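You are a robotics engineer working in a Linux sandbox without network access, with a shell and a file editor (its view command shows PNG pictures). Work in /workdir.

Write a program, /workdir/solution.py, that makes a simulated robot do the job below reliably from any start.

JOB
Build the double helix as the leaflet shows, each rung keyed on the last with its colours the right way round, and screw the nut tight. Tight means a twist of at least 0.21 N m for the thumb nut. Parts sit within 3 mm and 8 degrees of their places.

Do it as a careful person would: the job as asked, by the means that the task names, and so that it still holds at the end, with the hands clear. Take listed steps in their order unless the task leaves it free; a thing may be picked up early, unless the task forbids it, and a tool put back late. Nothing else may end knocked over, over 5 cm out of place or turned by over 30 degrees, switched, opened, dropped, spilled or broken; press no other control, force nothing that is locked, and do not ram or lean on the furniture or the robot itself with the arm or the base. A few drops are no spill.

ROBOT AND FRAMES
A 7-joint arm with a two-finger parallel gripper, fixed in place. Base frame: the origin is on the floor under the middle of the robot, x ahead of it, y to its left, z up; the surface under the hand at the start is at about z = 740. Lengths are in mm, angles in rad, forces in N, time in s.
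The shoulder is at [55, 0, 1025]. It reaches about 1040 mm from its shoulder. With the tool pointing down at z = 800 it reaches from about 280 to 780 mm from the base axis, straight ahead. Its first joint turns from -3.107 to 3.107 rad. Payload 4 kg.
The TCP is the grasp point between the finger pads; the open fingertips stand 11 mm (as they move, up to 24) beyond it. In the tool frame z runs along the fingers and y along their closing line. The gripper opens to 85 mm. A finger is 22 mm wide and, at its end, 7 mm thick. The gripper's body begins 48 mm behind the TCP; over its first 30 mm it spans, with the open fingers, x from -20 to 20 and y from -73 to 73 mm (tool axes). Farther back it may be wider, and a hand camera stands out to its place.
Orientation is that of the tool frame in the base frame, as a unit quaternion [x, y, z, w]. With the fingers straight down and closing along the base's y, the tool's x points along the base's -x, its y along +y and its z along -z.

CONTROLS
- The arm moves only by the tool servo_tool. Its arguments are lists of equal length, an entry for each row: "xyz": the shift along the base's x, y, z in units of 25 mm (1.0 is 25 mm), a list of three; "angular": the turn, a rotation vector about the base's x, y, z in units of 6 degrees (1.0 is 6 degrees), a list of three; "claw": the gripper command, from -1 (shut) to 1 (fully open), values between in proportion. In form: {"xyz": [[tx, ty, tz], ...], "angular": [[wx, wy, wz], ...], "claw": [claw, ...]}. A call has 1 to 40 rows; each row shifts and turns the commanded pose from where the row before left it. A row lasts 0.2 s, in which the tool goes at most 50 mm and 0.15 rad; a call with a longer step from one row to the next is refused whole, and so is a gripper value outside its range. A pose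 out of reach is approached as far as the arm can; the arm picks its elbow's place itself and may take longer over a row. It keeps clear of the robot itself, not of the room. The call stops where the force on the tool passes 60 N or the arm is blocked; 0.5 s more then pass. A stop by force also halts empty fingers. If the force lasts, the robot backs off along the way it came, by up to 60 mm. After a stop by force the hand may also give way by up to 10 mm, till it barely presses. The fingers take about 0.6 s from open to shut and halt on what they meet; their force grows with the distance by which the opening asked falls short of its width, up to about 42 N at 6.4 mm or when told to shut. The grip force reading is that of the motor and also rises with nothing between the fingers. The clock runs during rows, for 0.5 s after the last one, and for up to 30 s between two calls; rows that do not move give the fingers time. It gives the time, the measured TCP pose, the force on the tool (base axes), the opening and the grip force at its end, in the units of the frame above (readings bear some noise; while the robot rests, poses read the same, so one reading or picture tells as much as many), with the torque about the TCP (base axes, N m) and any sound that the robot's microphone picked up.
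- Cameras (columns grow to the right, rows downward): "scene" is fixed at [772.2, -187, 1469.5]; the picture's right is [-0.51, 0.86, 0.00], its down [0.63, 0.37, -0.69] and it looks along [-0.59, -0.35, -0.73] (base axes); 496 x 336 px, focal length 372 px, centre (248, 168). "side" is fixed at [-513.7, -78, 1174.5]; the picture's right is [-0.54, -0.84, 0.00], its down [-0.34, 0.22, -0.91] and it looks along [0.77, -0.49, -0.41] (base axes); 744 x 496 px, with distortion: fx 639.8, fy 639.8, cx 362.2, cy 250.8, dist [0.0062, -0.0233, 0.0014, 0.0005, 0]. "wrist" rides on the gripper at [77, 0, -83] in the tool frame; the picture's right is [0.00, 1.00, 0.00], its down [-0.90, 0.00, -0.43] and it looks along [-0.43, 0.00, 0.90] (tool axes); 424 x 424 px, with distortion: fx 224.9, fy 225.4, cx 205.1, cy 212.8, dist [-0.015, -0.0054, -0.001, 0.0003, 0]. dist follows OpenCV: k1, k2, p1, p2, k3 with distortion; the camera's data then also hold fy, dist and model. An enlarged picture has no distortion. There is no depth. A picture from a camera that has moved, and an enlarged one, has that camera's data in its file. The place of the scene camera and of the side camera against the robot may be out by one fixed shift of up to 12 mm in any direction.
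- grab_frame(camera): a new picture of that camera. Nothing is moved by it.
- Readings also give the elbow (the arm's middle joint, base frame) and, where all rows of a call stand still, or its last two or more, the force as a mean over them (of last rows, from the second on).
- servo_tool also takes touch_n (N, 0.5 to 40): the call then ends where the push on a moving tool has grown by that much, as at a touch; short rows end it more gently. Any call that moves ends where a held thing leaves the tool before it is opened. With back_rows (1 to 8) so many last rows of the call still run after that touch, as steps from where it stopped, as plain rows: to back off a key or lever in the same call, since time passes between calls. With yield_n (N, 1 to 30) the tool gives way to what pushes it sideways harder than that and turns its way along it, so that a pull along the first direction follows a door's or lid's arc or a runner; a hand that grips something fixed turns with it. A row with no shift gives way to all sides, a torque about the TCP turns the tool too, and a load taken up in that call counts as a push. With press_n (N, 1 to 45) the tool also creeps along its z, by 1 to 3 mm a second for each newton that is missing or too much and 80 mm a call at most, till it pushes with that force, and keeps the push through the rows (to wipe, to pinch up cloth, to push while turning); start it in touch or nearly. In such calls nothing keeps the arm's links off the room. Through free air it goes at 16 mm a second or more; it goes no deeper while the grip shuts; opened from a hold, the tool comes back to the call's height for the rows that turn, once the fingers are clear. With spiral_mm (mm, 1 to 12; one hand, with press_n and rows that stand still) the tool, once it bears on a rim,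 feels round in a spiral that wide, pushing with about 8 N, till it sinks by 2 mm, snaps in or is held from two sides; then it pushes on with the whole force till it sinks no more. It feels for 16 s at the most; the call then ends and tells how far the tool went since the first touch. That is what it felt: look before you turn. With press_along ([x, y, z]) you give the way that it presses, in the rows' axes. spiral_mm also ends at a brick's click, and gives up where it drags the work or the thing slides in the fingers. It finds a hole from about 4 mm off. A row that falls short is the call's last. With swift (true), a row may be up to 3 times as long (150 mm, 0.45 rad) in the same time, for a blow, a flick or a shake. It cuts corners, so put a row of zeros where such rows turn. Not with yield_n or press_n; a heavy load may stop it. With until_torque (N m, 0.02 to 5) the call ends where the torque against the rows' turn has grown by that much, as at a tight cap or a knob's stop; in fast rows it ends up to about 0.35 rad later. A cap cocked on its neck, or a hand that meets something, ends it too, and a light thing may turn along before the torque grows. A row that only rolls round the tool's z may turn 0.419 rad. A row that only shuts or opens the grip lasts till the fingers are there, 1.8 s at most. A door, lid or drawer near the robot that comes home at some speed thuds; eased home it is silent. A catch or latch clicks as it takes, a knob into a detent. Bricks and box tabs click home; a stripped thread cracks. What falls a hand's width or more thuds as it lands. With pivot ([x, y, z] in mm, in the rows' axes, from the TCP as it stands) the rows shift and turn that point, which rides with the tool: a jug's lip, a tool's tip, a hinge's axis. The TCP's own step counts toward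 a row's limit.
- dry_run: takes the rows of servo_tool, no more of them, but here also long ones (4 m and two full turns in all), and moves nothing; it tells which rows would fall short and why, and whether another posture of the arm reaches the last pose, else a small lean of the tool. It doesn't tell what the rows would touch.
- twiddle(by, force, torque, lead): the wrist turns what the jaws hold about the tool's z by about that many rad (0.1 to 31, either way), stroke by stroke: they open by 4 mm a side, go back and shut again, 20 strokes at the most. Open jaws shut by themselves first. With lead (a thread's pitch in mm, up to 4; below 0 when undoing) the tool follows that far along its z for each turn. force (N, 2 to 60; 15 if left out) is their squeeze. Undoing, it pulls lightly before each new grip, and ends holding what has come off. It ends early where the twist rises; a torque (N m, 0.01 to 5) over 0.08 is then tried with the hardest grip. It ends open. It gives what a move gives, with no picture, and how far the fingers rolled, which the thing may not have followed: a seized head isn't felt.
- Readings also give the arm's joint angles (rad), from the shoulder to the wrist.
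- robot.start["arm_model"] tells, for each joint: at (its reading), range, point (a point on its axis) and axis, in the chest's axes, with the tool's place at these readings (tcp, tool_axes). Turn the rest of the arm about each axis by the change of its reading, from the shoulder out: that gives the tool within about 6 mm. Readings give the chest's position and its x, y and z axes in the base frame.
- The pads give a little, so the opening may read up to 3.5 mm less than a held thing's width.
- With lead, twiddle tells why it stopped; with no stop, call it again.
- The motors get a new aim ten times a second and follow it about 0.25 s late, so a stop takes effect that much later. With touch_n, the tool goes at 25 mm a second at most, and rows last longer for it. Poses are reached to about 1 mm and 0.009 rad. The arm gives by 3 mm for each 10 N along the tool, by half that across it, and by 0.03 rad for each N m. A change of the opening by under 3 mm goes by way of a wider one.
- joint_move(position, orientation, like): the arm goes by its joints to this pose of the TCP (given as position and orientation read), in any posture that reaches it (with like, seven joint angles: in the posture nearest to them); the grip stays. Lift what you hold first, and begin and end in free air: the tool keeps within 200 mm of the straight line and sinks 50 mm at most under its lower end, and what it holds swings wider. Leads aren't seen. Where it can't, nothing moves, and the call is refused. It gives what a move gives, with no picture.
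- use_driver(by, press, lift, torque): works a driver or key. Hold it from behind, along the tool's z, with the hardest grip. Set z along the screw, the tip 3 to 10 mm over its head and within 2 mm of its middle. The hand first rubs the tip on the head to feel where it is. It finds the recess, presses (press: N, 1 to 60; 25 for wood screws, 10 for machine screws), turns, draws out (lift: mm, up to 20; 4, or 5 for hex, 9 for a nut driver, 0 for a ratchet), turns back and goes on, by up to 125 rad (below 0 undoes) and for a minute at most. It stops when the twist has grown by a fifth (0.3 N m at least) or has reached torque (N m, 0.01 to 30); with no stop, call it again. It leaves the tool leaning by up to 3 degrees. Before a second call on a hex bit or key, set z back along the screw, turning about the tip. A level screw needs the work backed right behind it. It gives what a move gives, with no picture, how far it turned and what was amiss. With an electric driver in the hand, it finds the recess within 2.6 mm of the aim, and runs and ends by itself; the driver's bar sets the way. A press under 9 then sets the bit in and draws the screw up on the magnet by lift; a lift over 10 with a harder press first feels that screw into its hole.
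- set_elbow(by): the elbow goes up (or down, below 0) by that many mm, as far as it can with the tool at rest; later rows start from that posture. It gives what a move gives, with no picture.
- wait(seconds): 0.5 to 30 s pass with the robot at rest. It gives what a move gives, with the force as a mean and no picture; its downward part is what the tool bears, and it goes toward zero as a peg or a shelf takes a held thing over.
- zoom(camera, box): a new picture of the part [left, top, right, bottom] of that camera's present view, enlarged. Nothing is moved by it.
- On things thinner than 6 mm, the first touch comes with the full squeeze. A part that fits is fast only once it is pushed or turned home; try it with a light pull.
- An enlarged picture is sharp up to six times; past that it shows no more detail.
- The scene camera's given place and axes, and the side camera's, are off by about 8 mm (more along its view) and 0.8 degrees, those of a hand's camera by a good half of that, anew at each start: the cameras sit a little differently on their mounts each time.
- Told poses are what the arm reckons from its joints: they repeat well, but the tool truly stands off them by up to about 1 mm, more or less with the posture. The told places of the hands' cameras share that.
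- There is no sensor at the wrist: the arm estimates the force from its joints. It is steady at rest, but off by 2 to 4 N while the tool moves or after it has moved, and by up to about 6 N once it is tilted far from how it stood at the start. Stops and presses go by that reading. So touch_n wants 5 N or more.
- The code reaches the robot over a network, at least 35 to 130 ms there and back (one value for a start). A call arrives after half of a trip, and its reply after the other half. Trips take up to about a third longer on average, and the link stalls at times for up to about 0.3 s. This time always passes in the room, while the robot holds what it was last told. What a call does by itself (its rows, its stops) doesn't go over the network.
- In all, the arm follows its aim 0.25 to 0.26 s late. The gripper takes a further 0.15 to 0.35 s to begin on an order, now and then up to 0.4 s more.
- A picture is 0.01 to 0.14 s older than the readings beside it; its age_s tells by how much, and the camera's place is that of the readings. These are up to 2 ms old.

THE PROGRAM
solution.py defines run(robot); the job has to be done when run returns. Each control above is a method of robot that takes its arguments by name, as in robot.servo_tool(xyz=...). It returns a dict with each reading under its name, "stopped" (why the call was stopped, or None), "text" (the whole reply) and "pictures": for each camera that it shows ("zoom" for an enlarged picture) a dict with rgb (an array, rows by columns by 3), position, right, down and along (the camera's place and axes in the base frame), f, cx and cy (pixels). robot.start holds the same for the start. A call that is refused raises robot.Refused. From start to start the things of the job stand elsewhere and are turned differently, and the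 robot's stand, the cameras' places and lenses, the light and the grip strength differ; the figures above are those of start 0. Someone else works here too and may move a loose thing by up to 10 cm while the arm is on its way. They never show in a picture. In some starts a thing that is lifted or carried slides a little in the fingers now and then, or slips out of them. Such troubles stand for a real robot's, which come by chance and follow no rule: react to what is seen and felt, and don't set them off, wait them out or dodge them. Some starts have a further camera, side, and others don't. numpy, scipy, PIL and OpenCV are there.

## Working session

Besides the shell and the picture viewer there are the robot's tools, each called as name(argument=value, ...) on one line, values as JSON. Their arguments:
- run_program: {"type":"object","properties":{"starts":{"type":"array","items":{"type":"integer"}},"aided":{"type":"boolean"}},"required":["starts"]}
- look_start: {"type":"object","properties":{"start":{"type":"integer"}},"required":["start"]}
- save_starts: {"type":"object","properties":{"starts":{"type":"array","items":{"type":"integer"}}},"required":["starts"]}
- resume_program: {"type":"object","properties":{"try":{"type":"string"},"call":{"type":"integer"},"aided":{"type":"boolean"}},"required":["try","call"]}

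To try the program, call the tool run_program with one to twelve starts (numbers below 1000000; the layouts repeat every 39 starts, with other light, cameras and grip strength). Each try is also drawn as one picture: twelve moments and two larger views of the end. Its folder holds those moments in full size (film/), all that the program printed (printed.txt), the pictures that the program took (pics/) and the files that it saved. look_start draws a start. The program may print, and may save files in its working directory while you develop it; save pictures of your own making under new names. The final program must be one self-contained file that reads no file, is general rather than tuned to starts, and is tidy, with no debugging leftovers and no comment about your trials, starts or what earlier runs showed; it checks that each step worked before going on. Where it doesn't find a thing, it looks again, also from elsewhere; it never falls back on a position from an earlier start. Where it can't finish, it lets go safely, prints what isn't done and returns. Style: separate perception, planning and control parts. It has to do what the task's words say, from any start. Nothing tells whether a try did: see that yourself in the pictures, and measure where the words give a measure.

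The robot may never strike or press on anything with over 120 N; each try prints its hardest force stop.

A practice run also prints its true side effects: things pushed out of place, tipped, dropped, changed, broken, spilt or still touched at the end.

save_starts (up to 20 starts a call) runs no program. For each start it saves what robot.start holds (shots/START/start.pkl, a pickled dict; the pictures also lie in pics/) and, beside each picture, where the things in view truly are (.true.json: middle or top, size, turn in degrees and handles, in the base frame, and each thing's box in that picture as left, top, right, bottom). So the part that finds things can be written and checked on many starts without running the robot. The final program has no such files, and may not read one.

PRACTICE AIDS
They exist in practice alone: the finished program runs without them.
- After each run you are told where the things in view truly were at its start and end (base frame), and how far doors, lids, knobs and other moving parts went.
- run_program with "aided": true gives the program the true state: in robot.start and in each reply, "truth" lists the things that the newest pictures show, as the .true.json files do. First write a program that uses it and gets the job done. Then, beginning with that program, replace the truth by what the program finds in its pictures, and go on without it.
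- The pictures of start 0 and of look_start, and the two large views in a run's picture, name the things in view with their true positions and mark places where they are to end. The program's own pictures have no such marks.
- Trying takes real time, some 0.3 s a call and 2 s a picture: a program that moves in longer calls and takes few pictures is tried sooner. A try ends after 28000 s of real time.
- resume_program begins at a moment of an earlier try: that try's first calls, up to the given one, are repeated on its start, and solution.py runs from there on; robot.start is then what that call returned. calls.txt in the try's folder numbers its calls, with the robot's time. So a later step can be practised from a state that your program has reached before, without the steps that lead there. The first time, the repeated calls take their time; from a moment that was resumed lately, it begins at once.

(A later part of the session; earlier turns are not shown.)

```bash
cd /workdir && ls -la . src dev && wc -l src/*.py && cat dev/build.sh dev/dbg.py dev/sum.sh
```

```text
.:
total 132
drwxr-xr-x  9 agent agent  4096 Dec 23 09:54 .
drwxr-xr-x 22 root  root   4096 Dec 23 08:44 ..
drwxr-xr-x  2 agent agent  4096 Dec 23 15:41 __pycache__
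drwxr-xr-x  2 agent agent  4096 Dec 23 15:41 dev
drwxr-xr-x  2 agent agent  4096 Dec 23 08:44 pics
drwxr-xr-x 26 agent agent  4096 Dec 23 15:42 runs
drwxr-xr-x 22 agent agent  4096 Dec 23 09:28 shots
-rw-r--r--  1 agent agent 96743 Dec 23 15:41 solution.py
drwxr-xr-x  2 agent agent  4096 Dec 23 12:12 src
drwxr-xr-x  3 agent agent  4096 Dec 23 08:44 start0

dev:
total 18736
drwxr-xr-x 2 agent agent    4096 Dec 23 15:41 .
drwxr-xr-x 9 agent agent    4096 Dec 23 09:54 ..
-rw-r--r-- 1 agent agent 3477389 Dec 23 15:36 a.png
-rw-r--r-- 1 agent agent 2148924 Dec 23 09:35 b.png
-rw-r--r-- 1 agent agent    2982 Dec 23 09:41 ba.py
-rw-r--r-- 1 agent agent    2649 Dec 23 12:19 boot.py
-rwxr-xr-x 1 agent agent     243 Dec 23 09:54 build.sh
-rw-r--r-- 1 agent agent    3111 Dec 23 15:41 dbg.py
-rw-r--r-- 1 agent agent    2375 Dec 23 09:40 fitrung.py
-rw-r--r-- 1 agent agent    2187 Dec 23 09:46 fitstand.py
-rw-r--r-- 1 agent agent     121 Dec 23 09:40 head.py
-rw-r--r-- 1 agent agent 3412514 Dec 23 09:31 leaf0.png
-rw-r--r-- 1 agent agent     976 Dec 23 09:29 lib0.py
-rw-r--r-- 1 agent agent     948 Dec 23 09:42 lib1.py
-rw-r--r-- 1 agent agent    1358 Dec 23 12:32 mkresume.py
-rw-r--r-- 1 agent agent    3322 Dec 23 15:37 p.pkl
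-rw-r--r-- 1 agent agent 5133144 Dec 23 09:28 scenes.png
-rw-r--r-- 1 agent agent     387 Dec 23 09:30 sheet.py
-rw-r--r-- 1 agent agent    6510 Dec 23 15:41 state.py
-rwxr-xr-x 1 agent agent     262 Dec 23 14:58 sum.sh
-rw-r--r-- 1 agent agent     371 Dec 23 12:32 t1.py
-rw-r--r-- 1 agent agent     822 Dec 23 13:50 t2.py
-rw-r--r-- 1 agent agent     722 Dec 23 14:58 t3.py
-rw-r--r-- 1 agent agent     891 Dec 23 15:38 t4.py
-rw-r--r-- 1 agent agent    1012 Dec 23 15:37 t5.py
-rw-r--r-- 1 agent agent    1396 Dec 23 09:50 t_detect.py
-rw-r--r-- 1 agent agent     847 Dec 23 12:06 t_lay.py
-rw-r--r-- 1 agent agent     710 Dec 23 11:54 t_reach.py
-rw-r--r-- 1 agent agent    1492 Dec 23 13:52 t_work.py
-rw-r--r-- 1 agent agent     437 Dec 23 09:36 util.py
-rw-r--r-- 1 agent agent 4874006 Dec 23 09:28 wrists.png
-rw-r--r-- 1 agent agent    4977 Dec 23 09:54 x1.py
-rw-r--r-- 1 agent agent     597 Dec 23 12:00 x2.py
-rw-r--r-- 1 agent agent     816 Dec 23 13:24 x3.py
-rw-r--r-- 1 agent agent    1556 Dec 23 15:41 x4.py

src:
total 116
drwxr-xr-x 2 agent agent  4096 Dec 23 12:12 .
drwxr-xr-x 9 agent agent  4096 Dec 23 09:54 ..
-rw-r--r-- 1 agent agent  1298 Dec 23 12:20 0_head.py
-rw-r--r-- 1 agent agent  1847 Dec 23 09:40 a_geometry.py
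-rw-r--r-- 1 agent agent  5896 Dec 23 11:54 b_shapes.py
-rw-r--r-- 1 agent agent  5202 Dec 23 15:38 c_parts.py
-rw-r--r-- 1 agent agent  7019 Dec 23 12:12 d_view.py
-rw-r--r-- 1 agent agent  9377 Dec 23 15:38 e_detect.py
-rw-r--r-- 1 agent agent  1296 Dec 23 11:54 f_calib.py
-rw-r--r-- 1 agent agent  9679 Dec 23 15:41 f_look.py
-rw-r--r-- 1 agent agent 19338 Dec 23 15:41 g_plan.py
-rw-r--r-- 1 agent agent  5091 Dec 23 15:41 h_control.py
-rw-r--r-- 1 agent agent 19497 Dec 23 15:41 i_job.py
   38 src/0_head.py
   74 src/a_geometry.py
  138 src/b_shapes.py
  106 src/c_parts.py
  143 src/d_view.py
  170 src/e_detect.py
   25 src/f_calib.py
  194 src/f_look.py
  391 src/g_plan.py
  104 src/h_control.py
  433 src/i_job.py
 1816 total
#!/bin/bash
# usage: build.sh [extra files]
cd /workdir; python3 - "$@" <<'PY'
import glob,sys
open('solution.py','w').write('\n\n'.join(open(f).read() for f in sorted(glob.glob('src/*.py'))+sys.argv[1:]))
PY
python3 -m py_compile solution.py
np.set_printoptions(suppress=True,precision=2,linewidth=200)
def fmt(x):
    if isinstance(x,Pose):
        r=np.degrees(rotvec(turn(-UP*x.yaw)@x.R))
        if abs(r[0])>90: r=np.degrees(rotvec(turn(-UP*x.yaw)@x.R@DOWNWARD))
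        return '<%.1f %.1f %.1f|%.1f %.1f %.1f>'%(*x.p,r[0],r[1],np.degrees(x.yaw))
    if isinstance(x,Hand):
        o=x.reply
        extra=[l for l in o['text'].split('\n') if l.split(':')[0] not in ('time','position','orientation','force','mean force','ft_torque','opening','gripper_force','joint angles','elbow','chest position','chest axes',"joints allow a turn about the tool's z of") and not l.startswith('stopped')]
        return 't%.0f %s e%s F%s o%.1f j%s %s %s'%(o['time'],fmt(x.pose),(x.pose.p-x.aim.p).round(1),o['force'],o['opening'],np.round(o['joint angles'],1),(o['stopped'] or '')[:120],extra or '')
    if isinstance(x,(float,np.floating)): return '%.2f'%x
    if isinstance(x,(list,tuple)): return '['+' '.join(fmt(y) for y in x)+']'
    return str(x)
def trace(*a): print(*[fmt(x) for x in a],flush=True)
_take=Hand.take
def _take2(self,reply,anchor=False):
    _take(self,reply,anchor)
    t=reply.get('text','')
    if 'heard' in t or (reply.get('stopped') and "row's line" not in reply['stopped']): trace('!!',self)
Hand.take=_take2
_follow=Hand.follow
def _follow2(self,poses,step=40.0,**o):
    ok=_follow(self,poses,step,**o)
    if not ok and not o: trace('?? short',self,poses[-1],self.reply['stopped'])
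    return ok
Hand.follow=_follow2
import pickle
SNAPS=[]; NPIC=[0]
def enc(x):
    if isinstance(x,Pose): return ('P',x.p,x.R)
    if isinstance(x,Thing): return ('T',x.kind,enc(x.pose))
    for n in ('RUNG','NUT','STAND'):
        if x is globals()[n]: return ('S',n)
    if isinstance(x,View): return ('V',x.index,enc(x.mount),enc(x.screens[0][1]) if x.screens else None,x.opening)
    if isinstance(x,(list,tuple)): return ('L',[enc(y) for y in x])
    return ('X',x)
def snap_scene(scene,eyes):
    h=eyes.hand
    return dict(table=scene.table,stand=enc(scene.stand),levels=scene.levels,leaflet=enc(scene.leaflet),things=enc(scene.things),
      spread=None if scene.spread is None else scene.spread.points,ground=None if scene.ground is None else scene.ground.points,
      mount=enc(eyes.mount),cal=eyes.calibrated,pose=enc(h.pose),aim=enc(h.aim),roll=h.roll,opening=h.opening,pic=NPIC[0])
def _wrap(name):
    f=getattr(Lookout,name)
    def g(self,*a):
        if RECORD:
            SNAPS.append(dict(name=name,args=enc(a),**snap_scene(self.scene,self.eyes)))
            print('#%d %s'%(len(SNAPS)-1,name),end=' ')
            pickle.dump(SNAPS,open('snaps.pkl','wb'))
        return f(self,*a)
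    setattr(Lookout,name,g)
RECORD=__name__=='<run_path>'
for _n in [n for n in vars(Lookout) if not n.startswith('_') and n not in ('screens','rungs','take_stock','stands','follow_top_rung','leaflet')]: _wrap(_n)
def _count(name):
    f=getattr(Eyes,name)
    def g(self,*a,**k):
        v=f(self,*a,**k); v.index=NPIC[0]; v.opening=self.hand.opening; NPIC[0]+=1
        return v
    setattr(Eyes,name,g)
_count('frame'); _count('close_up')
#!/bin/bash
# usage: sum.sh run-prefix : the notable lines of each try
for f in /workdir/runs/$1*/printed.txt; do echo "== $f"; grep -n "Setback\|!!\|??\|^put\|^mount\|Done\|Not done\|Error\|shift stand" $f | grep -v "torque asked for" | cut -c1-${2:-200}; done
```

```bash
cd /workdir && cat src/0_head.py src/a_geometry.py src/b_shapes.py src/c_parts.py
```

```text
"""Build the double helix: ten keyed rungs on the stand's rod, then the thumb nut.

A rung is held by one arm with the hand leaning away from the rod, so that it can be
carried right down to its seat. All fine positions come from fitting models of the parts
to enlarged pictures of the wrist camera, which is first calibrated on the stand.

Lengths are in mm, angles in rad, forces in N.
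"""

import copy
import itertools

import cv2
import numpy as np
from scipy import ndimage
from scipy.optimize import brentq, linear_sum_assignment
from scipy.spatial import ConvexHull
from scipy.spatial.transform import Rotation

# The leaflet: the colours of one strand from the bottom up. With the label toward the
# reader it starts on the right and turns anticlockwise, seen from above.
STRAND = ("red", "green", "yellow", "blue", "blue", "red", "green", "yellow", "red", "blue")
PARTNER = {"red": "yellow", "yellow": "red", "green": "blue", "blue": "green"}
TWIST = np.radians(36)

# The kit.
TABLE_Z = 740.0
HUB_HEIGHT = 17.0
ARM_WIDTH = 14.0
COLLAR_TOP = 26.0
KEY_HEIGHT = 4.0
ROD_TOP = 214.0
NUT_HEIGHT = 19.0
NUT_WIDTH = 31.0
NUT_SEAT = COLLAR_TOP + len(STRAND) * HUB_HEIGHT + KEY_HEIGHT
THREAD_PITCH = 1.25

EDGE_CONTRAST = 0.012       # the weakest relative change per pixel that counts as an edge
# --------------------------------------------------------------------------
# Geometry
# --------------------------------------------------------------------------

UP = np.array([0.0, 0.0, 1.0])


def unit(v):
    v = np.asarray(v, float)
    return v / np.maximum(np.linalg.norm(v, axis=-1, keepdims=True), 1e-12)


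def wrap(angle):
    return (angle + np.pi) % (2 * np.pi) - np.pi


def heading(angle):
    return np.array([np.cos(angle), np.sin(angle), 0.0])


def bearing(v):
    return float(np.arctan2(v[1], v[0]))


def turn(rotvec):
    return cv2.Rodrigues(np.asarray(rotvec, float).reshape(3, 1))[0]


def rotvec(matrix):
    return Rotation.from_matrix(matrix).as_rotvec()


class Pose:
    """A rigid placement: p is the origin, the columns of R are the axes."""

    def __init__(self, p=(0, 0, 0), R=None):
        self.p = np.array(p, float)
        self.R = np.eye(3) if R is None else np.array(R, float)

    @staticmethod
    def flat(p, yaw):
        return Pose(p, turn(UP * yaw))

    @staticmethod
    def step(x):
        return Pose(x[:3], turn(x[3:6]))

    def __matmul__(self, other):
        return Pose(self.p + self.R @ other.p, self.R @ other.R)

    def __call__(self, points):
        return np.asarray(points, float) @ self.R.T + self.p

    def inv(self):
        return Pose(-self.R.T @ self.p, self.R.T)

    def shifted(self, v):
        return Pose(self.p + v, self.R)

    def raised(self, dz):
        return self.shifted(UP * dz)

    def gap(self, other):
        """Distance and angle to another pose."""
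        return (float(np.linalg.norm(self.p - other.p)),
                float(np.linalg.norm(rotvec(self.R.T @ other.R))))

    @property
    def yaw(self):
        return bearing(self.R[:, 0])

    @property
    def tilt(self):
        return float(np.arccos(np.clip(abs(self.R[2, 2]), 0, 1)))
# --------------------------------------------------------------------------
# Perception: shapes and their outlines
# --------------------------------------------------------------------------

def circle(centre, radius, count, u=(1, 0, 0), v=(0, 1, 0)):
    """Points and tangents of a circle."""
    a = (np.arange(count) + 0.5)[:, None] * 2 * np.pi / count
    u, v = np.asarray(u, float), np.asarray(v, float)
    return centre + radius * (np.cos(a) * u + np.sin(a) * v), np.cos(a) * v - np.sin(a) * u


def segment(a, b, count):
    """Points and tangents of a straight edge, short of its ends."""
    a, b = np.asarray(a, float), np.asarray(b, float)
    s = (np.arange(count) + 1)[:, None] / (count + 1)
    return a + s * (b - a), np.tile(unit(b - a), (count, 1))


class Ball:
    def __init__(self, centre, radius, count=40):
        self.centre, self.radius, self.count = np.array(centre, float), radius, count

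    def outline(self, eye):
        if not self.count:
            return []
        d = eye - self.centre
        k = self.radius / np.linalg.norm(d)
        u = unit(np.cross(d, [0.31, 0.95, 0.02]))
        return [circle(self.centre + d * k * k, self.radius * np.sqrt(1 - k * k), self.count,
                       u, np.cross(unit(d), u))]

    def hides(self, points, rays, margin):
        t = np.maximum(((self.centre - points) * rays).sum(1), 0)
        return np.linalg.norm(points + t[:, None] * rays - self.centre, axis=1) < self.radius + margin


class Drum:
    """An upright cylinder on the z axis; `rims` names the heights at which it shows an edge."""

    def __init__(self, radius, low, high, rims=(), count=48, sides=0):
        self.radius, self.low, self.high = radius, low, high
        self.rims, self.count, self.sides = rims, count, sides

    def outline(self, eye):
        out = [circle(UP * z, self.radius, self.count) for z in self.rims]
        if self.sides:
            half = np.arccos(min(self.radius / max(np.hypot(eye[0], eye[1]), 1e-6), 1))
            for sign in (-1, 1):
                foot = self.radius * heading(bearing(eye) + sign * half)
                out.append(segment(foot + UP * self.low, foot + UP * self.high, self.sides))
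        return out

    def hides(self, points, rays, margin):
        dz = np.where(np.abs(rays[:, 2]) < 1e-9, 1e-9, rays[:, 2])
        ends = np.sort((np.array([self.low - margin, self.high + margin]) - points[:, 2:]) / dz[:, None], 1)
        first = np.maximum(ends[:, 0], 0)
        t = -(points[:, :2] * rays[:, :2]).sum(1) / np.maximum((rays[:, :2] ** 2).sum(1), 1e-12)
        t = np.clip(t, first, np.maximum(ends[:, 1], first))
        near = np.linalg.norm(points[:, :2] + t[:, None] * rays[:, :2], axis=1)
        return (ends[:, 1] > first) & (near < self.radius + margin)

    def distance(self, points):
        out = np.hypot(points[:, 0], points[:, 1]) - self.radius
        over = points[:, 2] - self.high
        return np.where((out > 0) & (over > 0), np.hypot(out, over), np.maximum(out, over))


class Block:
    """A convex solid between two polygons (counter-clockwise from above)."""

    def __init__(self, bottom, top, counts=None, creases=False):
        self.bottom, self.top = np.array(bottom, float), np.array(top, float)
        self.counts, self.creases = counts, creases
        side = np.cross(np.roll(self.bottom, -1, 0) - self.bottom, self.top - self.bottom)
        lid = np.cross(self.top[1] - self.top[0], self.top[2] - self.top[1])
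        self.normals = unit(np.vstack([side, lid, -lid]))
        self.offsets = (self.normals * np.vstack([self.bottom, self.top[0], self.bottom[0]])).sum(1)

    @staticmethod
    def box(low, high, pose=None, taper=0.0, **kw):
        (x0, y0, z0), (x1, y1, z1) = low, high
        pose = pose or Pose()

        def ring(z, inset):
            return pose([[x0, y0 + inset, z], [x1, y0 + inset, z], [x1, y1 - inset, z], [x0, y1 - inset, z]])

        return Block(ring(z0, 0), ring(z1, taper), **kw)

    def outline(self, eye):
        out, n = [], len(self.top)
        facing = self.normals @ eye > self.offsets
        for i, count in enumerate(self.counts or ()):
            for loop, face in ((self.top, facing[n]), (self.bottom, facing[n + 1])):
                crease = self.creases and loop is self.top and face
                if count and (facing[i] != face or crease):
                    out.append(segment(loop[i], loop[(i + 1) % n], count))
        return out

    def hides(self, points, rays, margin):
        rate = rays @ self.normals.T
        rate = np.where(np.abs(rate) < 1e-9, 1e-9, rate)
        t = (self.offsets + margin - points @ self.normals.T) / rate
        enter = np.maximum(np.where(rate < 0, t, -np.inf).max(1), 0)
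        return enter < np.where(rate > 0, t, np.inf).min(1)

    def distance(self, points):
        beyond = points @ self.normals.T - self.offsets
        square = np.allclose(self.top[:, :2], self.bottom[:, :2])
        return np.where(square & (beyond.max(1) > 0), np.linalg.norm(np.maximum(beyond, 0), axis=1), beyond.max(1))


class Marks:
    """Edges without a body of their own: a bore, a label."""

    def __init__(self, *edges):
        self.edges = list(edges)

    def outline(self, eye):
        return self.edges

    def hides(self, points, rays, margin):
        return np.zeros(len(points), bool)


def hidden_by(shapes, points, eye, margin):
    rays = unit(eye - points)
    mask = np.zeros(len(points), bool)
    for shape in shapes:
        mask |= shape.hides(points, rays, margin)
    return mask


def visible_outline(shapes, eye):
    """Points and tangents of the edges of a model that can be seen from `eye`."""
    edges = [e for shape in shapes for e in shape.outline(eye)]
    points, tangents = (np.vstack(column) for column in zip(*edges))
    seen = ~hidden_by(shapes, points, eye, -0.04)
    return points[seen], tangents[seen]
# --------------------------------------------------------------------------
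# Perception: models of the parts and of the fingers
# --------------------------------------------------------------------------

WHITE_BALL = np.array([50.0, 0.0, 10.5])
PURPLE_BALL = np.array([49.5, 16.1, 19.0])
ARM_TOP = np.array([(x, y, 15.0) for x in range(16, 42, 2) for y in range(-6, 7, 2)])
HALF_TURN = Pose.flat((0, 0, 0), np.pi)


def key_pair(height, yaw):
    return [Block.box((5.1, -6, height), (12.3, 6, height + KEY_HEIGHT), Pose.flat((0, 0, 0), yaw + half),
                      taper=1.2, counts=(3, 4, 3, 4), creases=True) for half in (0, np.pi)]


def rung_model():
    """Origin under the middle of the hub, x along the red or green arm."""
    shapes = [Drum(14.03, 0, HUB_HEIGHT, rims=(HUB_HEIGHT,), sides=6),
              Marks(circle(UP * HUB_HEIGHT, 4.46, 24))] + key_pair(HUB_HEIGHT, TWIST)
    next_white = Pose.flat(UP * HUB_HEIGHT, TWIST)(WHITE_BALL)
    for end in (Pose(), HALF_TURN):
        shapes += [Ball(end(WHITE_BALL), 7.5), Ball(end(PURPLE_BALL), 5.77),
                   Block.box((12, -6.9, 6), (45, 6.9, 15), end, counts=(12, 0, 12, 0))]
        links = [WHITE_BALL + s * (PURPLE_BALL - WHITE_BALL) for s in (0.4, 0.55, 0.7)]
        links += [PURPLE_BALL + s * unit(next_white - PURPLE_BALL) for s in (5.5, 7.5)]
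        shapes += [Ball(end(centre), 3.1, count=0) for centre in links]
    return shapes


def stand_model():
    """Origin under the middle of the base, the label toward -y."""
    label = [(-28, -60, 16.6), (28, -60, 16.6), (28, -36, 16.6), (-28, -36, 16.6)]
    return [Drum(69.8, 1.8, 14.2, rims=(1.8, 14.2), count=96),
            Marks(*[segment(label[i], label[(i + 1) % 4], (14, 7)[i % 2]) for i in range(4)]),
            Drum(14.03, 16, COLLAR_TOP, rims=(16, COLLAR_TOP), count=32, sides=3),
            Drum(3.97, COLLAR_TOP, 198.5, rims=(198.5,), count=24, sides=50),
            Drum(3.97, 198.5, ROD_TOP - 1.7, sides=10),
            Drum(3.0, ROD_TOP - 0.5, ROD_TOP, rims=(ROD_TOP,), count=24)] + key_pair(COLLAR_TOP, 0)


def nut_model():
    """Origin under the middle of the brass collar, x toward a corner of the knob."""
    corners = np.array([16 * heading(i * np.pi / 6) for i in range(12)])
    return [Block(corners + UP * 5, corners + UP * NUT_HEIGHT, counts=(4,) * 12, creases=True),
            Marks(circle(UP * NUT_HEIGHT, 4.24, 32)), Drum(11.5, 0, 5, rims=(0,), count=36)]


def leaflet_point(across, up):
    """A point of the board; the origin is the middle of its foot, y points to the back."""
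    return np.stack(np.broadcast_arrays(across, 0.5 * np.asarray(up), 0.866 * np.asarray(up)), -1).astype(float)


def leaflet_model():
    corners = leaflet_point([-210, 210, 210, -210], [0, 0, 302, 302])
    return [Marks(*[segment(corners[i - 1], corners[i], 24) for i in range(4)])]


def leaflet_body(margin):
    x, top = 210 + margin, 265 + margin
    return Block([(-x, -margin, 0), (x, -margin, 0), (x, 200, 0), (-x, 200, 0)],
                 [(-x, 153 - margin, top), (x, 153 - margin, top), (x, 200, top), (-x, 200, top)])


def fingertip(opening):
    """How far the fingertips stand beyond the TCP."""
    return float(np.interp(opening, (0, 15, 35, 60, 85), (24.0, 23.9, 22.6, 18.5, 11.0)))


def finger_screens(opening, margin):
    """The parts of the hand that stand in the wrist camera's picture, in the tool frame."""
    inner, tip = max(opening / 2 - margin, 0), fingertip(opening) + margin
    shapes = [Block.box((-22, -45, -100), (22 + margin, 45, -45))]
    for side in (Pose(), HALF_TURN):
        shapes += [Block.box((-11 - margin, inner, tip - 42), (11 + margin, opening / 2 + 8 + margin, tip), side),
                   Block.box((-9, inner + 4, tip - 42), (9 + margin, opening / 2 + 14 + margin, tip - 4), side),
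                   Block.box((-20, inner + 1, -80), (20 + margin, 78, tip - 36), side)]
    return shapes


RUNG, STAND, NUT, LEAFLET = rung_model(), stand_model(), nut_model(), leaflet_model()
STAND_BASE = STAND[:3]


def seat(level):
    """Where the rung of that level belongs on the stand, x along the strand's own arm."""
    return Pose.flat(UP * (COLLAR_TOP + level * HUB_HEIGHT), level * TWIST)


def strand_end(level, colour):
    """The place on the stand of that level's arm of that colour."""
    return seat(level) if colour == STRAND[level] else seat(level) @ HALF_TURN


def stand_patches(levels):
    """(colour, points) of the coloured faces that show how the stand is turned: its label and its top rungs."""
    patches = [("orange", np.array([(x, y, 16.6) for x in range(-27, 28, 3) for y in range(-59, -36, 3)]))]
    for level in range(max(levels - 3, 0), levels):
        patches += [(colour, strand_end(level, colour)(ARM_TOP)) for colour in (STRAND[level], PARTNER[STRAND[level]])]
    return patches


def helix_screens(stand, levels):
    """The rungs that are already on the stand, as things that hide its edges."""
    solid = [Drum(15.5, 0, HUB_HEIGHT + KEY_HEIGHT + 1), Block.box((-59, -9, 2), (59, 9, 19))]
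    solid += [Ball(end(PURPLE_BALL), 11, count=0) for end in (Pose(), HALF_TURN)]
    return [(solid, stand @ seat(level)) for level in range(levels)]
```

```bash
cd /workdir && cat src/d_view.py src/e_detect.py src/f_calib.py src/f_look.py
```

```text
# --------------------------------------------------------------------------
# Perception: pictures and edge fitting
# --------------------------------------------------------------------------

class View:
    """A picture without distortion and the pose of its camera (x right, y down, z along)."""

    def __init__(self, picture, mount=None, screens=()):
        rgb, self.f = np.asarray(picture["rgb"]), float(picture["f"])
        self.centre = np.array([picture["cx"], picture["cy"]], float) - 0.5
        if picture.get("dist") is not None:
            lens = np.array([[self.f, 0, self.centre[0]], [0, picture.get("fy", self.f), self.centre[1]], [0, 0, 1]])
            plain = lens.copy()
            plain[1, 1] = self.f
            rgb = cv2.undistort(rgb, lens, np.array(picture["dist"], float), None, plain)
        self.rgb = rgb.astype(np.float32)
        axes = np.array([picture["right"], picture["down"], picture["along"]], float).T
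        self.told = Pose(picture["position"], Rotation.from_matrix(axes).as_matrix())
        self.mount = mount or Pose()
        self.screens = list(screens)

    @property
    def pose(self):
        return self.told @ self.mount

    def behind(self, screens):
        """The same view, with more known things in the way."""
        view = copy.copy(self)
        view.screens = self.screens + list(screens)
        return view

    def pixels(self, local):
        return self.centre + self.f * local[..., :2] / np.maximum(local[..., 2:], 1e-3)

    def project(self, points):
        return self.pixels(self.pose.inv()(points))

    def rays(self, uv):
        uv = (np.asarray(uv, float) - self.centre) / self.f
        return unit(np.concatenate([uv, np.ones_like(uv[..., :1])], -1) @ self.pose.R.T)

    def on_plane(self, uv, z):
        rays, eye = self.rays(uv), self.pose.p
        return eye + rays * ((z - eye[2]) / np.minimum(rays[..., 2:], -1e-3))

    def shows(self, points, border=2.0):
        """Which points lie in the picture and are not behind something known."""
        points = np.atleast_2d(points)
        local = self.pose.inv()(points)
        uv = self.pixels(local)
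        size = np.array(self.rgb.shape[1::-1]) - 1
        ok = (local[:, 2] > 1) & (uv > border).all(1) & (uv < size - border).all(1)
        for shapes, pose in self.screens:
            back = pose.inv()
            ok &= ~hidden_by(shapes, back(points), back(self.pose.p), 0.0)
        return ok

    def sample(self, uv, image=None):
        uv = np.asarray(uv, np.float32)
        return cv2.remap(self.rgb if image is None else image, uv[..., 0], uv[..., 1], cv2.INTER_LINEAR,
                         borderMode=cv2.BORDER_REPLICATE)


class Match:
    """The edges of a placed model, each paired with the edge found near it in one view."""

    def __init__(self, view, shapes, pose, reach_mm):
        self.view = view
        points, tangents = visible_outline(shapes, pose.inv()(view.pose.p))
        depth = np.linalg.norm(pose(points) - view.pose.p, axis=1)
        self.scale = view.f / max(np.median(depth), 1.0)
        reach = int(np.clip(reach_mm * self.scale, 2.5, 70) + 0.5)
        keep = view.shows(pose(points), border=4)
        points, tangents = points[keep], tangents[keep]
        self.expected = len(points)
        uv = view.project(pose(points))
        along = unit(view.project(pose(points + 0.1 * tangents)) - uv)
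        normal = along[:, ::-1] * [1, -1]
        offset, strength = self.search(uv, along, normal, reach) if len(points) else (np.zeros(0),) * 2
        found = strength > EDGE_CONTRAST
        self.points, self.normal = points[found], normal[found]
        self.target = (uv + offset[:, None] * normal)[found]
        self.weight = np.sqrt(np.minimum(strength[found] / (4 * EDGE_CONTRAST), 1))

    def search(self, uv, along, normal, reach):
        """Offset and contrast of the best edge on each normal."""
        s = np.arange(-reach - 4, reach + 4.1, 0.5)
        line = uv[:, None] + s[None, :, None] * normal[:, None]
        colour = np.mean([self.view.sample(line + k * along[:, None]) for k in (-2, -1, 0, 1, 2)], 0)
        slope = np.linalg.norm(ndimage.gaussian_filter1d(colour, 2.0, axis=1, order=1), axis=2) * 2
        slope /= ndimage.uniform_filter1d(colour.mean(2), 13, axis=1) + 25
        peak = (slope >= np.roll(slope, 1, 1)) & (slope > np.roll(slope, -1, 1)) & (np.abs(s) <= reach)
        score = np.where(peak, np.minimum(slope, 6 * EDGE_CONTRAST + 0.1 * slope), 0)
        best = np.clip((score * np.exp(-0.8 * (s / reach) ** 2)).argmax(1), 1, len(s) - 2)
        rows = np.arange(len(uv))
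        a, b, c = (slope[rows, best + k] for k in (-1, 0, 1))
        offset = s[best] + 0.25 * np.clip((a - c) / np.minimum(a - 2 * b + c, -1e-9), -2, 2)
        return offset, np.where(peak[rows, best], b, 0)

    def errors(self, pose, camera=None):
        """Pixels between each model edge and its partner."""
        local = ((camera or self.view.pose).inv() @ pose)(self.points)
        return ((self.view.pixels(local) - self.target) * self.normal).sum(1)


def robust_solve(residuals, steps, spread, prior=None, rounds=5):
    """Least squares that ignores stray edges. `residuals(x)` gives errors and their weights."""
    x = np.zeros(len(steps))
    e, w = residuals(x)
    J = np.stack([(residuals(d)[0] - e) / h for d, h in zip(np.diag(steps), steps)], 1)
    for k in range(rounds):
        c = w * w / (1 + (e / spread) ** 2) ** (1 if k < 2 else 2)
        H, g = (J.T * c) @ J + 1e-9 * np.eye(len(x)), (J.T * c) @ e
        if prior is not None:
            stiffness, offset = prior
            H, g = H + np.diag(stiffness), g + stiffness * (x + offset)
        x = x - np.linalg.solve(H, g)
        e = residuals(x)[0]
    return x


def fit(views, shapes, start, reaches, slack):
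    """Pull a model onto the edges in the views, searching ever closer (`reaches`, in mm).

    `slack` tells how far the model may leave `start` along and about its own axes.
    Returns the pose and the share of its outline that the pictures confirm.
    """
    pose, stiffness = start, 1 / np.asarray(slack, float) ** 2
    for reach in reaches:
        matches = [m for m in (Match(view, shapes, pose, reach) for view in views) if len(m.points)]
        if sum(len(m.points) for m in matches) < 12:
            return pose, 0.0
        spread = np.concatenate([np.full(len(m.points), max(0.4 * reach * m.scale, 0.7)) for m in matches])
        weight = np.concatenate([m.weight for m in matches]) / spread
        away = start.inv() @ pose

        def residuals(x):
            return np.concatenate([m.errors(pose @ Pose.step(x)) for m in matches]), weight

        pose = pose @ Pose.step(robust_solve(residuals, [0.01] * 3 + [1e-4] * 3, spread,
                                             (stiffness, np.r_[away.p, rotvec(away.R)])))
    good = sum(int((np.abs(m.errors(pose)) < max(0.8, 0.18 * m.scale)).sum()) for m in matches)
    return pose, good / sum(m.expected for m in matches)
# --------------------------------------------------------------------------
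# Perception: finding things on the table
# --------------------------------------------------------------------------

HUES = {"red": (345, 12), "orange": (20, 38), "yellow": (38, 62), "green": (95, 165),
        "blue": (200, 240), "purple": (252, 300)}
LYING = (30, 30, 0.3, 0.001, 0.001, 0.5)        # slack of a thing that lies flat on the table
LEANING = (30, 30, 4, 0.005, 0.005, 0.1)        # slack of the leaflet


class Colours:
    """Colour classes of a picture, with its grey tones as the measure of light and colour cast."""

    def __init__(self, rgb, valid=None):
        valid = np.ones(rgb.shape[:2], bool) if valid is None else valid
        pixels = rgb[valid] if valid.sum() > 50 else rgb.reshape(-1, 3)
        greyish = pixels[(np.ptp(pixels, axis=1) < 0.3 * pixels.max(1)) & (pixels.mean(1) > 55)]
        grey = np.median(greyish if len(greyish) > 20 else pixels, axis=0) + 1e-3
        balanced = (rgb / grey).astype(np.float32)
        self.hue, self.saturation, self.value = cv2.split(cv2.cvtColor(balanced, cv2.COLOR_RGB2HSV))
        self.valid = valid

    def mask(self, name):
        low, high = HUES[name]
        return self.valid & ((self.hue - low) % 360 <= (high - low) % 360) \
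            & (self.saturation > 0.26) & (self.value > 0.3)


class TableMap(Colours):
    """A view redrawn as seen from straight above, true to scale at height z."""

    CELL = 2.0

    def __init__(self, view, z, centre, radius):
        self.origin, self.z = np.asarray(centre[:2]) - radius, z
        ticks = np.arange(0, 2 * radius, self.CELL)
        cells = np.stack(np.meshgrid(ticks, ticks), -1) / self.CELL
        points = self.place(cells)
        coarse = points[::3, ::3]
        valid = view.shows(coarse.reshape(-1, 3)).reshape(coarse.shape[:2])
        valid = np.repeat(np.repeat(valid, 3, 0), 3, 1)[:len(ticks), :len(ticks)]
        smooth = cv2.GaussianBlur(view.rgb, (0, 0), max(0.4 * self.CELL * view.f / (view.pose.p[2] - z), 0.3))
        super().__init__(view.sample(view.project(points), smooth), valid)

    def place(self, cells):
        xy = self.origin + np.asarray(cells, float) * self.CELL
        return np.concatenate([xy, np.full_like(xy[..., :1], self.z)], -1)

    def arms(self, name):
        """Middles of the patches of a colour that may be a rung's arm, which its letter can cut in two."""
        mask, found = self.mask(name).astype(np.uint8), []
        mask &= cv2.blur(mask.astype(np.float32), (3, 3)) > 0.3
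        for gap, smallest in ((9, 50), (3, 200)):
            labels, count = ndimage.label(cv2.dilate(mask, np.ones((gap, gap), np.uint8)))
            areas = np.bincount(labels[mask > 0], minlength=count + 1)[1:] * self.CELL ** 2
            for (rows, columns), area in zip(ndimage.find_objects(labels), areas):
                p = self.place(((columns.start + columns.stop - 1) / 2, (rows.start + rows.stop - 1) / 2))
                if smallest < area < 1100 and all(np.linalg.norm(p - q) > 5 for q in found):
                    found.append(p)
        return found

    def ring_share(self, mask, inner, outer):
        """For each cell, the share of the ring around it that the mask covers, and the share in view."""
        ticks = np.arange(-int(outer / self.CELL), int(outer / self.CELL) + 1) * self.CELL
        r = np.hypot(*np.meshgrid(ticks, ticks))
        ring = ((r >= inner) & (r <= outer)).astype(np.float32)
        covered, seen = (cv2.filter2D(m.astype(np.float32), -1, ring / ring.sum(), borderType=cv2.BORDER_CONSTANT)
                         for m in (mask & self.valid, self.valid))
        return covered / np.maximum(seen, 0.05), seen

    def peaks(self, score, least, apart):
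        top = ndimage.maximum_filter(score, int(2 * apart / self.CELL))
        rows, columns = np.nonzero((score == top) & (score > least))
        found = []
        for i in np.argsort(-score[rows, columns]):
            p = self.place((columns[i], rows[i]))
            if all(np.linalg.norm(p - q) > apart for q in found):
                found.append(p)
        return found


def find_rungs(view, table, centre, radius):
    """(colour, pose, confidence) of each rung; the pose's x points along the arm of that colour."""
    chart, found = TableMap(view, table + 13, centre, radius), []
    for colour in ("red", "green"):
        for a, b in itertools.product(chart.arms(colour), chart.arms(PARTNER[colour])):
            if 46 < np.linalg.norm(a - b) < 74:
                guess = Pose.flat((a + b) / 2 - UP * 13, bearing(a - b))
                found.append((colour, *fit([view], RUNG, guess, (5, 4, 2.5, 1.5), LYING)))
    return found


def stand_turn(view, foot, levels):
    """The stand's pose at `foot` that lays its coloured faces on their colours, and how well they match."""
    colours = Colours(view.rgb)
    poses = [Pose.flat(foot, yaw) for yaw in np.radians(np.arange(0, 360, 2))]
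    scores = np.zeros(len(poses))
    for name, patch in stand_patches(levels):
        points = np.array([pose(patch) for pose in poses])
        seen = view.shows(points.reshape(-1, 3)).reshape(len(poses), -1)
        scores += ((view.sample(view.project(points), colours.mask(name).astype(np.float32)) - 0.2) * seen).mean(1)
    return poses[scores.argmax()], scores.max()


def find_stand(view, table, centre, radius, levels=0):
    """(pose, confidence) of each dark disc of the stand's size that bears its label or that many rungs."""
    chart, found = TableMap(view, table + 12, centre, radius), []
    dark = (chart.value < 0.68) & (chart.saturation < 0.35)
    rim, seen = chart.ring_share(dark, 58, 67)
    score = (rim - chart.ring_share(dark, 82, 92)[0]) * (seen > 0.55)
    slack = (30, 30, 5, 0.001, 0.001, 0.1)
    for p in chart.peaks(score, 0.35, 80)[:3]:
        pose = Pose(p - UP * 12)
        helix = [([Drum(56, COLLAR_TOP, seat(levels).p[2])], pose)] if levels else []
        pose, _ = fit([view.behind(helix)], STAND_BASE[:1], pose, (12, 9, 6, 4, 2.5), slack)
        pose, match = stand_turn(view, pose.p, levels)
        if match > 0.2:
            found.append(fit([view.behind(helix_screens(pose, levels))], STAND_BASE, pose, (4, 2.5, 1.5), slack))
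    return found


def find_nuts(view, table, centre, radius):
    """(pose, confidence) of each dark spot of the nut's size on bare table."""
    chart = TableMap(view, table + 12, centre, radius)
    dark = (chart.value < 0.62) & (chart.saturation < 0.4)
    bare = (chart.value > 0.66) & (chart.value < 1.3) & (chart.saturation < 0.2)
    core, seen = chart.ring_share(dark, 0, 13)
    around, seen_around = chart.ring_share(bare, 30, 40)
    score = np.minimum(core, around + 0.2) * (seen > 0.95) * (seen_around > 0.6)
    score = cv2.GaussianBlur(score + 0.3 * chart.ring_share(dark, 0, 24)[0] * (score > 0.6), (0, 0), 1.0)
    return [fit([view], NUT, Pose.flat(p - UP * 12, 0), (5, 3, 2), LYING) for p in chart.peaks(score, 0.8, 40)[:6]]


def leaflet_pattern():
    """Sample points on and before the leaflet, and how bright each is (1 is the bare table)."""
    paper = [leaflet_point(np.linspace(-195, 195, 9), 13), leaflet_point(np.linspace(-195, 195, 9), 100),
             leaflet_point(-198, np.linspace(37, 258, 6)), leaflet_point(198, np.linspace(37, 258, 6)),
             leaflet_point(np.linspace(140, 195, 3), 286)]
    ink = leaflet_point([-164, -164, 25, 25, 138, 118, 158, 138, 138], [204, 197, 28, 46, 46, 46, 46, 28, 64])
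    table = [(x, -16, 0) for x in np.linspace(-195, 195, 9)] + [(x, y, 0) for x in (-230, 230) for y in (-5, 12)]
    points = np.vstack(paper + [ink, table])
    return points, np.repeat([1.4, 0.55, 1.0], [sum(map(len, paper)), len(ink), len(table)])


def find_leaflet(view, table, centre, radius):
    """(pose, confidence) of the leaflet: its pattern of light and dark finds it, its edges confirm it."""
    points, expected = leaflet_pattern()
    colours = Colours(view.rgb)
    light = cv2.GaussianBlur(colours.value * (1 - colours.saturation), (0, 0), view.f / 250)

    def agreement(places, yaw):
        turned = Pose.flat((0, 0, 0), yaw)
        world = places[:, None] + turned(points)
        seen = view.shows(world.reshape(-1, 3)).reshape(len(places), -1)
        seen &= ((view.pose.p - places) @ turned((0, -0.866, 0.5)) > 50)[:, None]
        n = seen.sum(1, keepdims=True) + 1e-6
        a, b = ((v - (v * seen).sum(1, keepdims=True) / n) * seen
                for v in (view.sample(view.project(world), light), expected[None]))
        return (a * b).sum(1) / np.sqrt(((a * a).sum(1) + 0.5) * ((b * b).sum(1) + 0.5)) * (seen.mean(1) > 0.6)

    def best_of(middle, span, step, yaws):
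        ticks = np.arange(-span, span + step / 2, step)
        places = np.array([(middle[0] + x, middle[1] + y, table) for x in ticks for y in ticks])
        scores = [agreement(places, yaw) for yaw in yaws]
        return sorted(((s.max(), places[s.argmax()], yaw) for s, yaw in zip(scores, yaws)), key=lambda c: -c[0])

    rough = best_of(centre, radius, 16, np.arange(0, 2 * np.pi, 0.09))[:6]
    fine = [best_of(p, 18, 6, yaw + np.arange(-0.09, 0.1, 0.03))[0] for _, p, yaw in rough]
    return max([fit([view], LEAFLET, Pose.flat(p, yaw), (20, 14, 9, 6, 4), LEANING) for score, p, yaw in fine
                if score > 0.5], key=lambda f: f[1], default=(None, 0.0))
# --------------------------------------------------------------------------
# Perception: where the wrist camera really sits
# --------------------------------------------------------------------------

def calibrate(sightings, stand):
    """Solve for the camera's offset on its mount and the stand's pose.

    `sightings` pairs the views from one place with the stand's pose as fitted to them alone.
    Returns the mount, the stand and, for each place, how far (mm) its views still disagree.
    """
    places = [[m for m in (Match(view, STAND, pose, 0.5) for view in views) if len(m.points)]
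              for views, pose in sightings]

    def placed(x):
        return Pose.step(x), Pose.flat(stand.p + x[6:9], stand.yaw + x[9])

    def misses(x):
        mount, model = placed(x)
        return [np.concatenate([m.errors(model, m.view.told @ mount) / m.scale for m in place]) for place in places]

    stiffness = 1 / np.array([5, 5, 5, 0.01, 0.01, 0.01, 50, 50, 0.6, 1]) ** 2
    offset = np.r_[np.zeros(8), stand.p[2] - TABLE_Z, 0]
    x = robust_solve(lambda x: (np.concatenate(misses(x)), 0.7), [0.01] * 3 + [1e-4] * 3 + [0.01] * 3 + [1e-4],
                     4.0, (stiffness, offset), rounds=8)
    return (*placed(x), [float(np.percentile(np.abs(m), 80)) for m in misses(x)])
# --------------------------------------------------------------------------
# Perception: keeping track of the parts
# --------------------------------------------------------------------------

SURE = 0.5                                      # the share of an outline that proves a part is there
FINE = (2, 1, 0.6, 0.4)
FREE = (10, 10, 10, 0.05, 0.05, 0.05)
UPRIGHT = (10, 10, 2, 0.003, 0.003, 0.1)
IN_FINGERS = (10, 3, 10, 0.05, 0.2, 0.05)
RUNG_SPAN = np.array([(-50, 0, 10), (50, 0, 10)], float)


def best_fit(views, shapes, guesses, reaches, slack, enough=0.7):
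    """The best of the fits from several guesses; a good one ends the search."""
    best = (guesses[0], 0.0)
    for guess in guesses:
        best = max(best, fit(views, shapes, guess, reaches, slack), key=lambda f: f[1])
        if best[1] >= enough:
            break
    return best


def arm_colour(view, pose):
    """The colour of a rung's +x arm, judged from both arms; None if they do not tell."""
    colours, votes = Colours(view.rgb), dict.fromkeys(PARTNER, 0)
    for end, name_of in ((pose, str), (pose @ HALF_TURN, PARTNER.get)):
        points = end(ARM_TOP)
        columns, rows = view.project(points[view.shows(points)]).round().astype(int).T
        for name in PARTNER:
            votes[name_of(name)] += int(colours.mask(name)[rows, columns].sum())
    best = max(votes, key=votes.get)
    return best if votes[best] >= max(12, 0.7 * sum(votes.values())) else None


def overlap(a, b):
    """Whether two sightings claim the same piece of table."""
    spots = [t.pose(np.multiply(t.spine, 0.7)) for t in (a, b)]
    return np.linalg.norm(spots[0][:, None] - spots[1], axis=2).min() < 19


def distinct(sightings):
    """The things among (thing, confidence) pairs, the surer one winning where two overlap."""
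    things = []
    for thing, _ in sorted(sightings, key=lambda s: -s[1]):
        if not any(overlap(thing, other) for other in things):
            things.append(thing)
    return things


class Lookout:
    """Measures parts in pictures taken from where the hand is, and notes them in the scene."""

    def __init__(self, eyes, scene):
        self.eyes, self.scene = eyes, scene

    def screens(self):
        scene, screens = self.scene, []
        if scene.stand is not None:
            screens += [(STAND, scene.stand)] + helix_screens(scene.stand, scene.levels)
        if scene.leaflet is not None:
            screens.append(([LEAFLET_BODY], scene.leaflet))
        return screens

    def rungs(self, view, centre, radius):
        found = find_rungs(view.behind(self.screens()), self.scene.table, centre, radius)
        return [(Thing(kind, Pose.flat(pose.p, pose.yaw)), q) for kind, pose, q in found if q > SURE]

    def stands(self, view, centre, radius):
        return find_stand(view, self.scene.table, centre, radius, self.scene.levels)

    def leaflet(self, views):
        """Note where the leaflet stands, from the first view that shows it well."""
        scene = self.scene
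        searches = [(scene.stand.p, 450)] if scene.leaflet is None else [(scene.leaflet.p, 32), (scene.stand.p, 450)]
        for (centre, radius), view in itertools.product(searches, views):
            pose, q = find_leaflet(view, scene.table, centre, radius)
            trace("leaflet", q, pose)
            if q > 0.75:
                scene.leaflet = Pose.flat((*pose.p[:2], scene.table), pose.yaw)
                return True
        return False

    def take_stock(self, views):
        """Note all rungs that the views show."""
        scene = self.scene
        seen = [sighting for view in views for sighting in self.rungs(view, view.pose.p, 400)]
        scene.things = distinct(seen) + [t for t in scene.things if t.kind == "nut"]
        trace("stock", len(views), scene.stand, [(t.kind, t.pose) for t in scene.things])

    def nut(self, view, centre, radius):
        """The nut, if a close-up bears out one of the dark spots in the view."""
        spots = find_nuts(view.behind(self.screens()), self.scene.table, centre, radius)
        for pose, q in sorted(spots, key=lambda f: -f[1])[:2]:
            thing = Thing("nut", pose)
            if q > SURE and self.measure(thing):
                return thing
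        return None

    def neighbours(self, centre):
        """Bring the rungs around a place up to date."""
        view = self.eyes.frame()
        seen = distinct(self.rungs(view, centre, 230))
        view = view.behind(self.screens())
        for old in list(self.scene.things):
            new = next((t for t in seen if overlap(t, old)), None)
            if new is not None and new.kind in old.ends:
                old.pose = new.by_arm(old.kind)
                seen.remove(new)
            elif new is not None:
                self.scene.things.remove(old)
        self.scene.things += seen

    def measure(self, thing):
        """Measure a thing on the table in a close-up. Tells whether it is there."""
        nut = thing.kind == "nut"
        view = self.eyes.close_up(thing.pose(UP * 10 if nut else RUNG_SPAN), 30 if nut else 22, self.screens())
        guesses = [thing.pose @ Pose.flat(r * heading(a), 0.17 * nut * k)
                   for k, (r, a) in enumerate([(0, 0)] + [(r, a * np.pi / 3) for r in (5, 10) for a in range(6)])]
        pose, q = best_fit([view], thing.model, guesses, (4, 3) + FINE, UPRIGHT[:5] + (0.3,), 0.8)
        trace("measure", thing.kind, q, thing.pose.inv() @ pose)
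        if q < (0.68 if nut else 0.6) or abs(pose.p[2] - self.scene.table) > (3 if self.eyes.calibrated else 9):
            return False
        thing.pose = Pose.flat(pose.p, pose.yaw)
        return nut or arm_colour(view, pose) == thing.kind

    def held(self, part, load):
        """The pose of the held part in the tool frame, or None if it is not in the fingers."""
        tool, shapes = self.eyes.hand.pose, part.model
        start = tool @ load
        if shapes is NUT:
            view = self.eyes.close_up(start(UP * 10), 26)
        else:
            view = self.eyes.close_up(start([(0, 0, 17), WHITE_BALL, PURPLE_BALL]), 12)
        pose, q = fit([view], shapes, start, FINE, IN_FINGERS)
        if q < 0.65:
            view = self.eyes.close_up(tool(UP * 20), 60)
            slid = [tool @ Pose.step((x, 0, z + 18, 0, pitch, 0)) @ Pose(-UP * 18) @ load
                    for pitch in (0, 0.15, -0.15, 0.35, -0.35) for x in (0, 5, -5) for z in (0, 5)]
            pose, q = max((pose, q), best_fit([view], shapes, slid, (4, 3) + FINE, IN_FINGERS), key=lambda f: f[1])
        trace("held", q, tool.inv() @ pose)
        return tool.inv() @ pose if q > SURE - 0.05 else None

    def stand(self, screens=()):
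        """Measure the stand from its base and its tip. Returns the views and the pose, or None."""
        scene, eyes = self.scene, self.eyes
        pose = scene.stand
        loose = (10, 10, 10, 0.01, 0.01, 0.1)
        for again in (False, True):
            if again or not eyes.calibrated:
                found = self.stands(eyes.frame(screens=screens), scene.stand.p, 220)
                pose = max(found, key=lambda f: f[1], default=(pose,))[0]
            hidden = [*screens, *helix_screens(pose, scene.levels)]
            base = eyes.close_up(pose(UP * 10), 82, hidden)
            pose, q = fit([base], STAND_BASE, pose, (4, 3, 2, 1), UPRIGHT if eyes.calibrated else loose)
            if q > SURE:
                views = [base, eyes.close_up(pose(UP * (ROD_TOP - 14)), 22, hidden)]
                pose, q = fit(views, STAND, pose, (4, 3) + FINE, UPRIGHT if eyes.calibrated else FREE)
                tip = fit(views[1:], STAND, pose, FINE[-1:], np.full(6, 1e-3))[1]
                trace("stand", q, tip, pose)
                if min(q, tip) > SURE - 0.1:
                    scene.stand = Pose.flat(pose(UP * ROD_TOP) - UP * ROD_TOP, pose.yaw)
                    self.follow_top_rung(screens)
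                    return views, pose
        return None

    def follow_top_rung(self, screens):
        """The rungs hide the label, so the topmost one has to tell if the stand has been turned."""
        scene = self.scene
        if scene.levels:
            top = scene.stand @ seat(scene.levels - 1)
            view = self.eyes.close_up(top(RUNG_SPAN), 20, [*screens, (STAND, scene.stand)])
            pose, q = fit([view], RUNG, top, (4, 3) + FINE, (1, 1, 1, 0.01, 0.01, 0.2))
            trace("top rung", q, top.inv() @ pose)
            if q > SURE and abs(wrap(pose.yaw - top.yaw)) > 0.03:
                scene.stand = Pose.flat(scene.stand.p, scene.stand.yaw + pose.yaw - top.yaw)

    def on_rod(self, place):
        """The rung at or just over a place on the stand, or None."""
        view = self.eyes.close_up(place(RUNG_SPAN), 24, [(STAND, self.scene.stand)])
        turns = sorted(np.radians(np.arange(-84, 91, 6)), key=abs)
        guesses = [place] + [place @ Pose.flat(UP * KEY_HEIGHT, yaw) for yaw in turns]
        pose, q = best_fit([view], RUNG, guesses, (3,) + FINE, (3, 3, 5, 0.05, 0.05, 0.1), 0.6)
        trace("on rod", q, place.inv() @ pose)
        colour = arm_colour(view, pose)
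        return Thing(colour, pose) if q > SURE - 0.05 and colour else None

    def nut_on_rod(self):
        """The pose of the nut on the thread, or None."""
        stand = self.scene.stand
        view = self.eyes.close_up(stand(UP * (NUT_SEAT + 14)), 32)
        guesses = [Pose.flat(stand(UP * (NUT_SEAT + z)), yaw) for z in (3, 0, 7) for yaw in (0, 0.17, -0.17)]
        pose, q = best_fit([view], NUT, guesses, (3,) + FINE, (1, 1, 10, 0.03, 0.03, 0.3), 0.9)
        trace("nut on rod", q, stand.inv() @ pose)
        return pose if q > 0.68 else None
```

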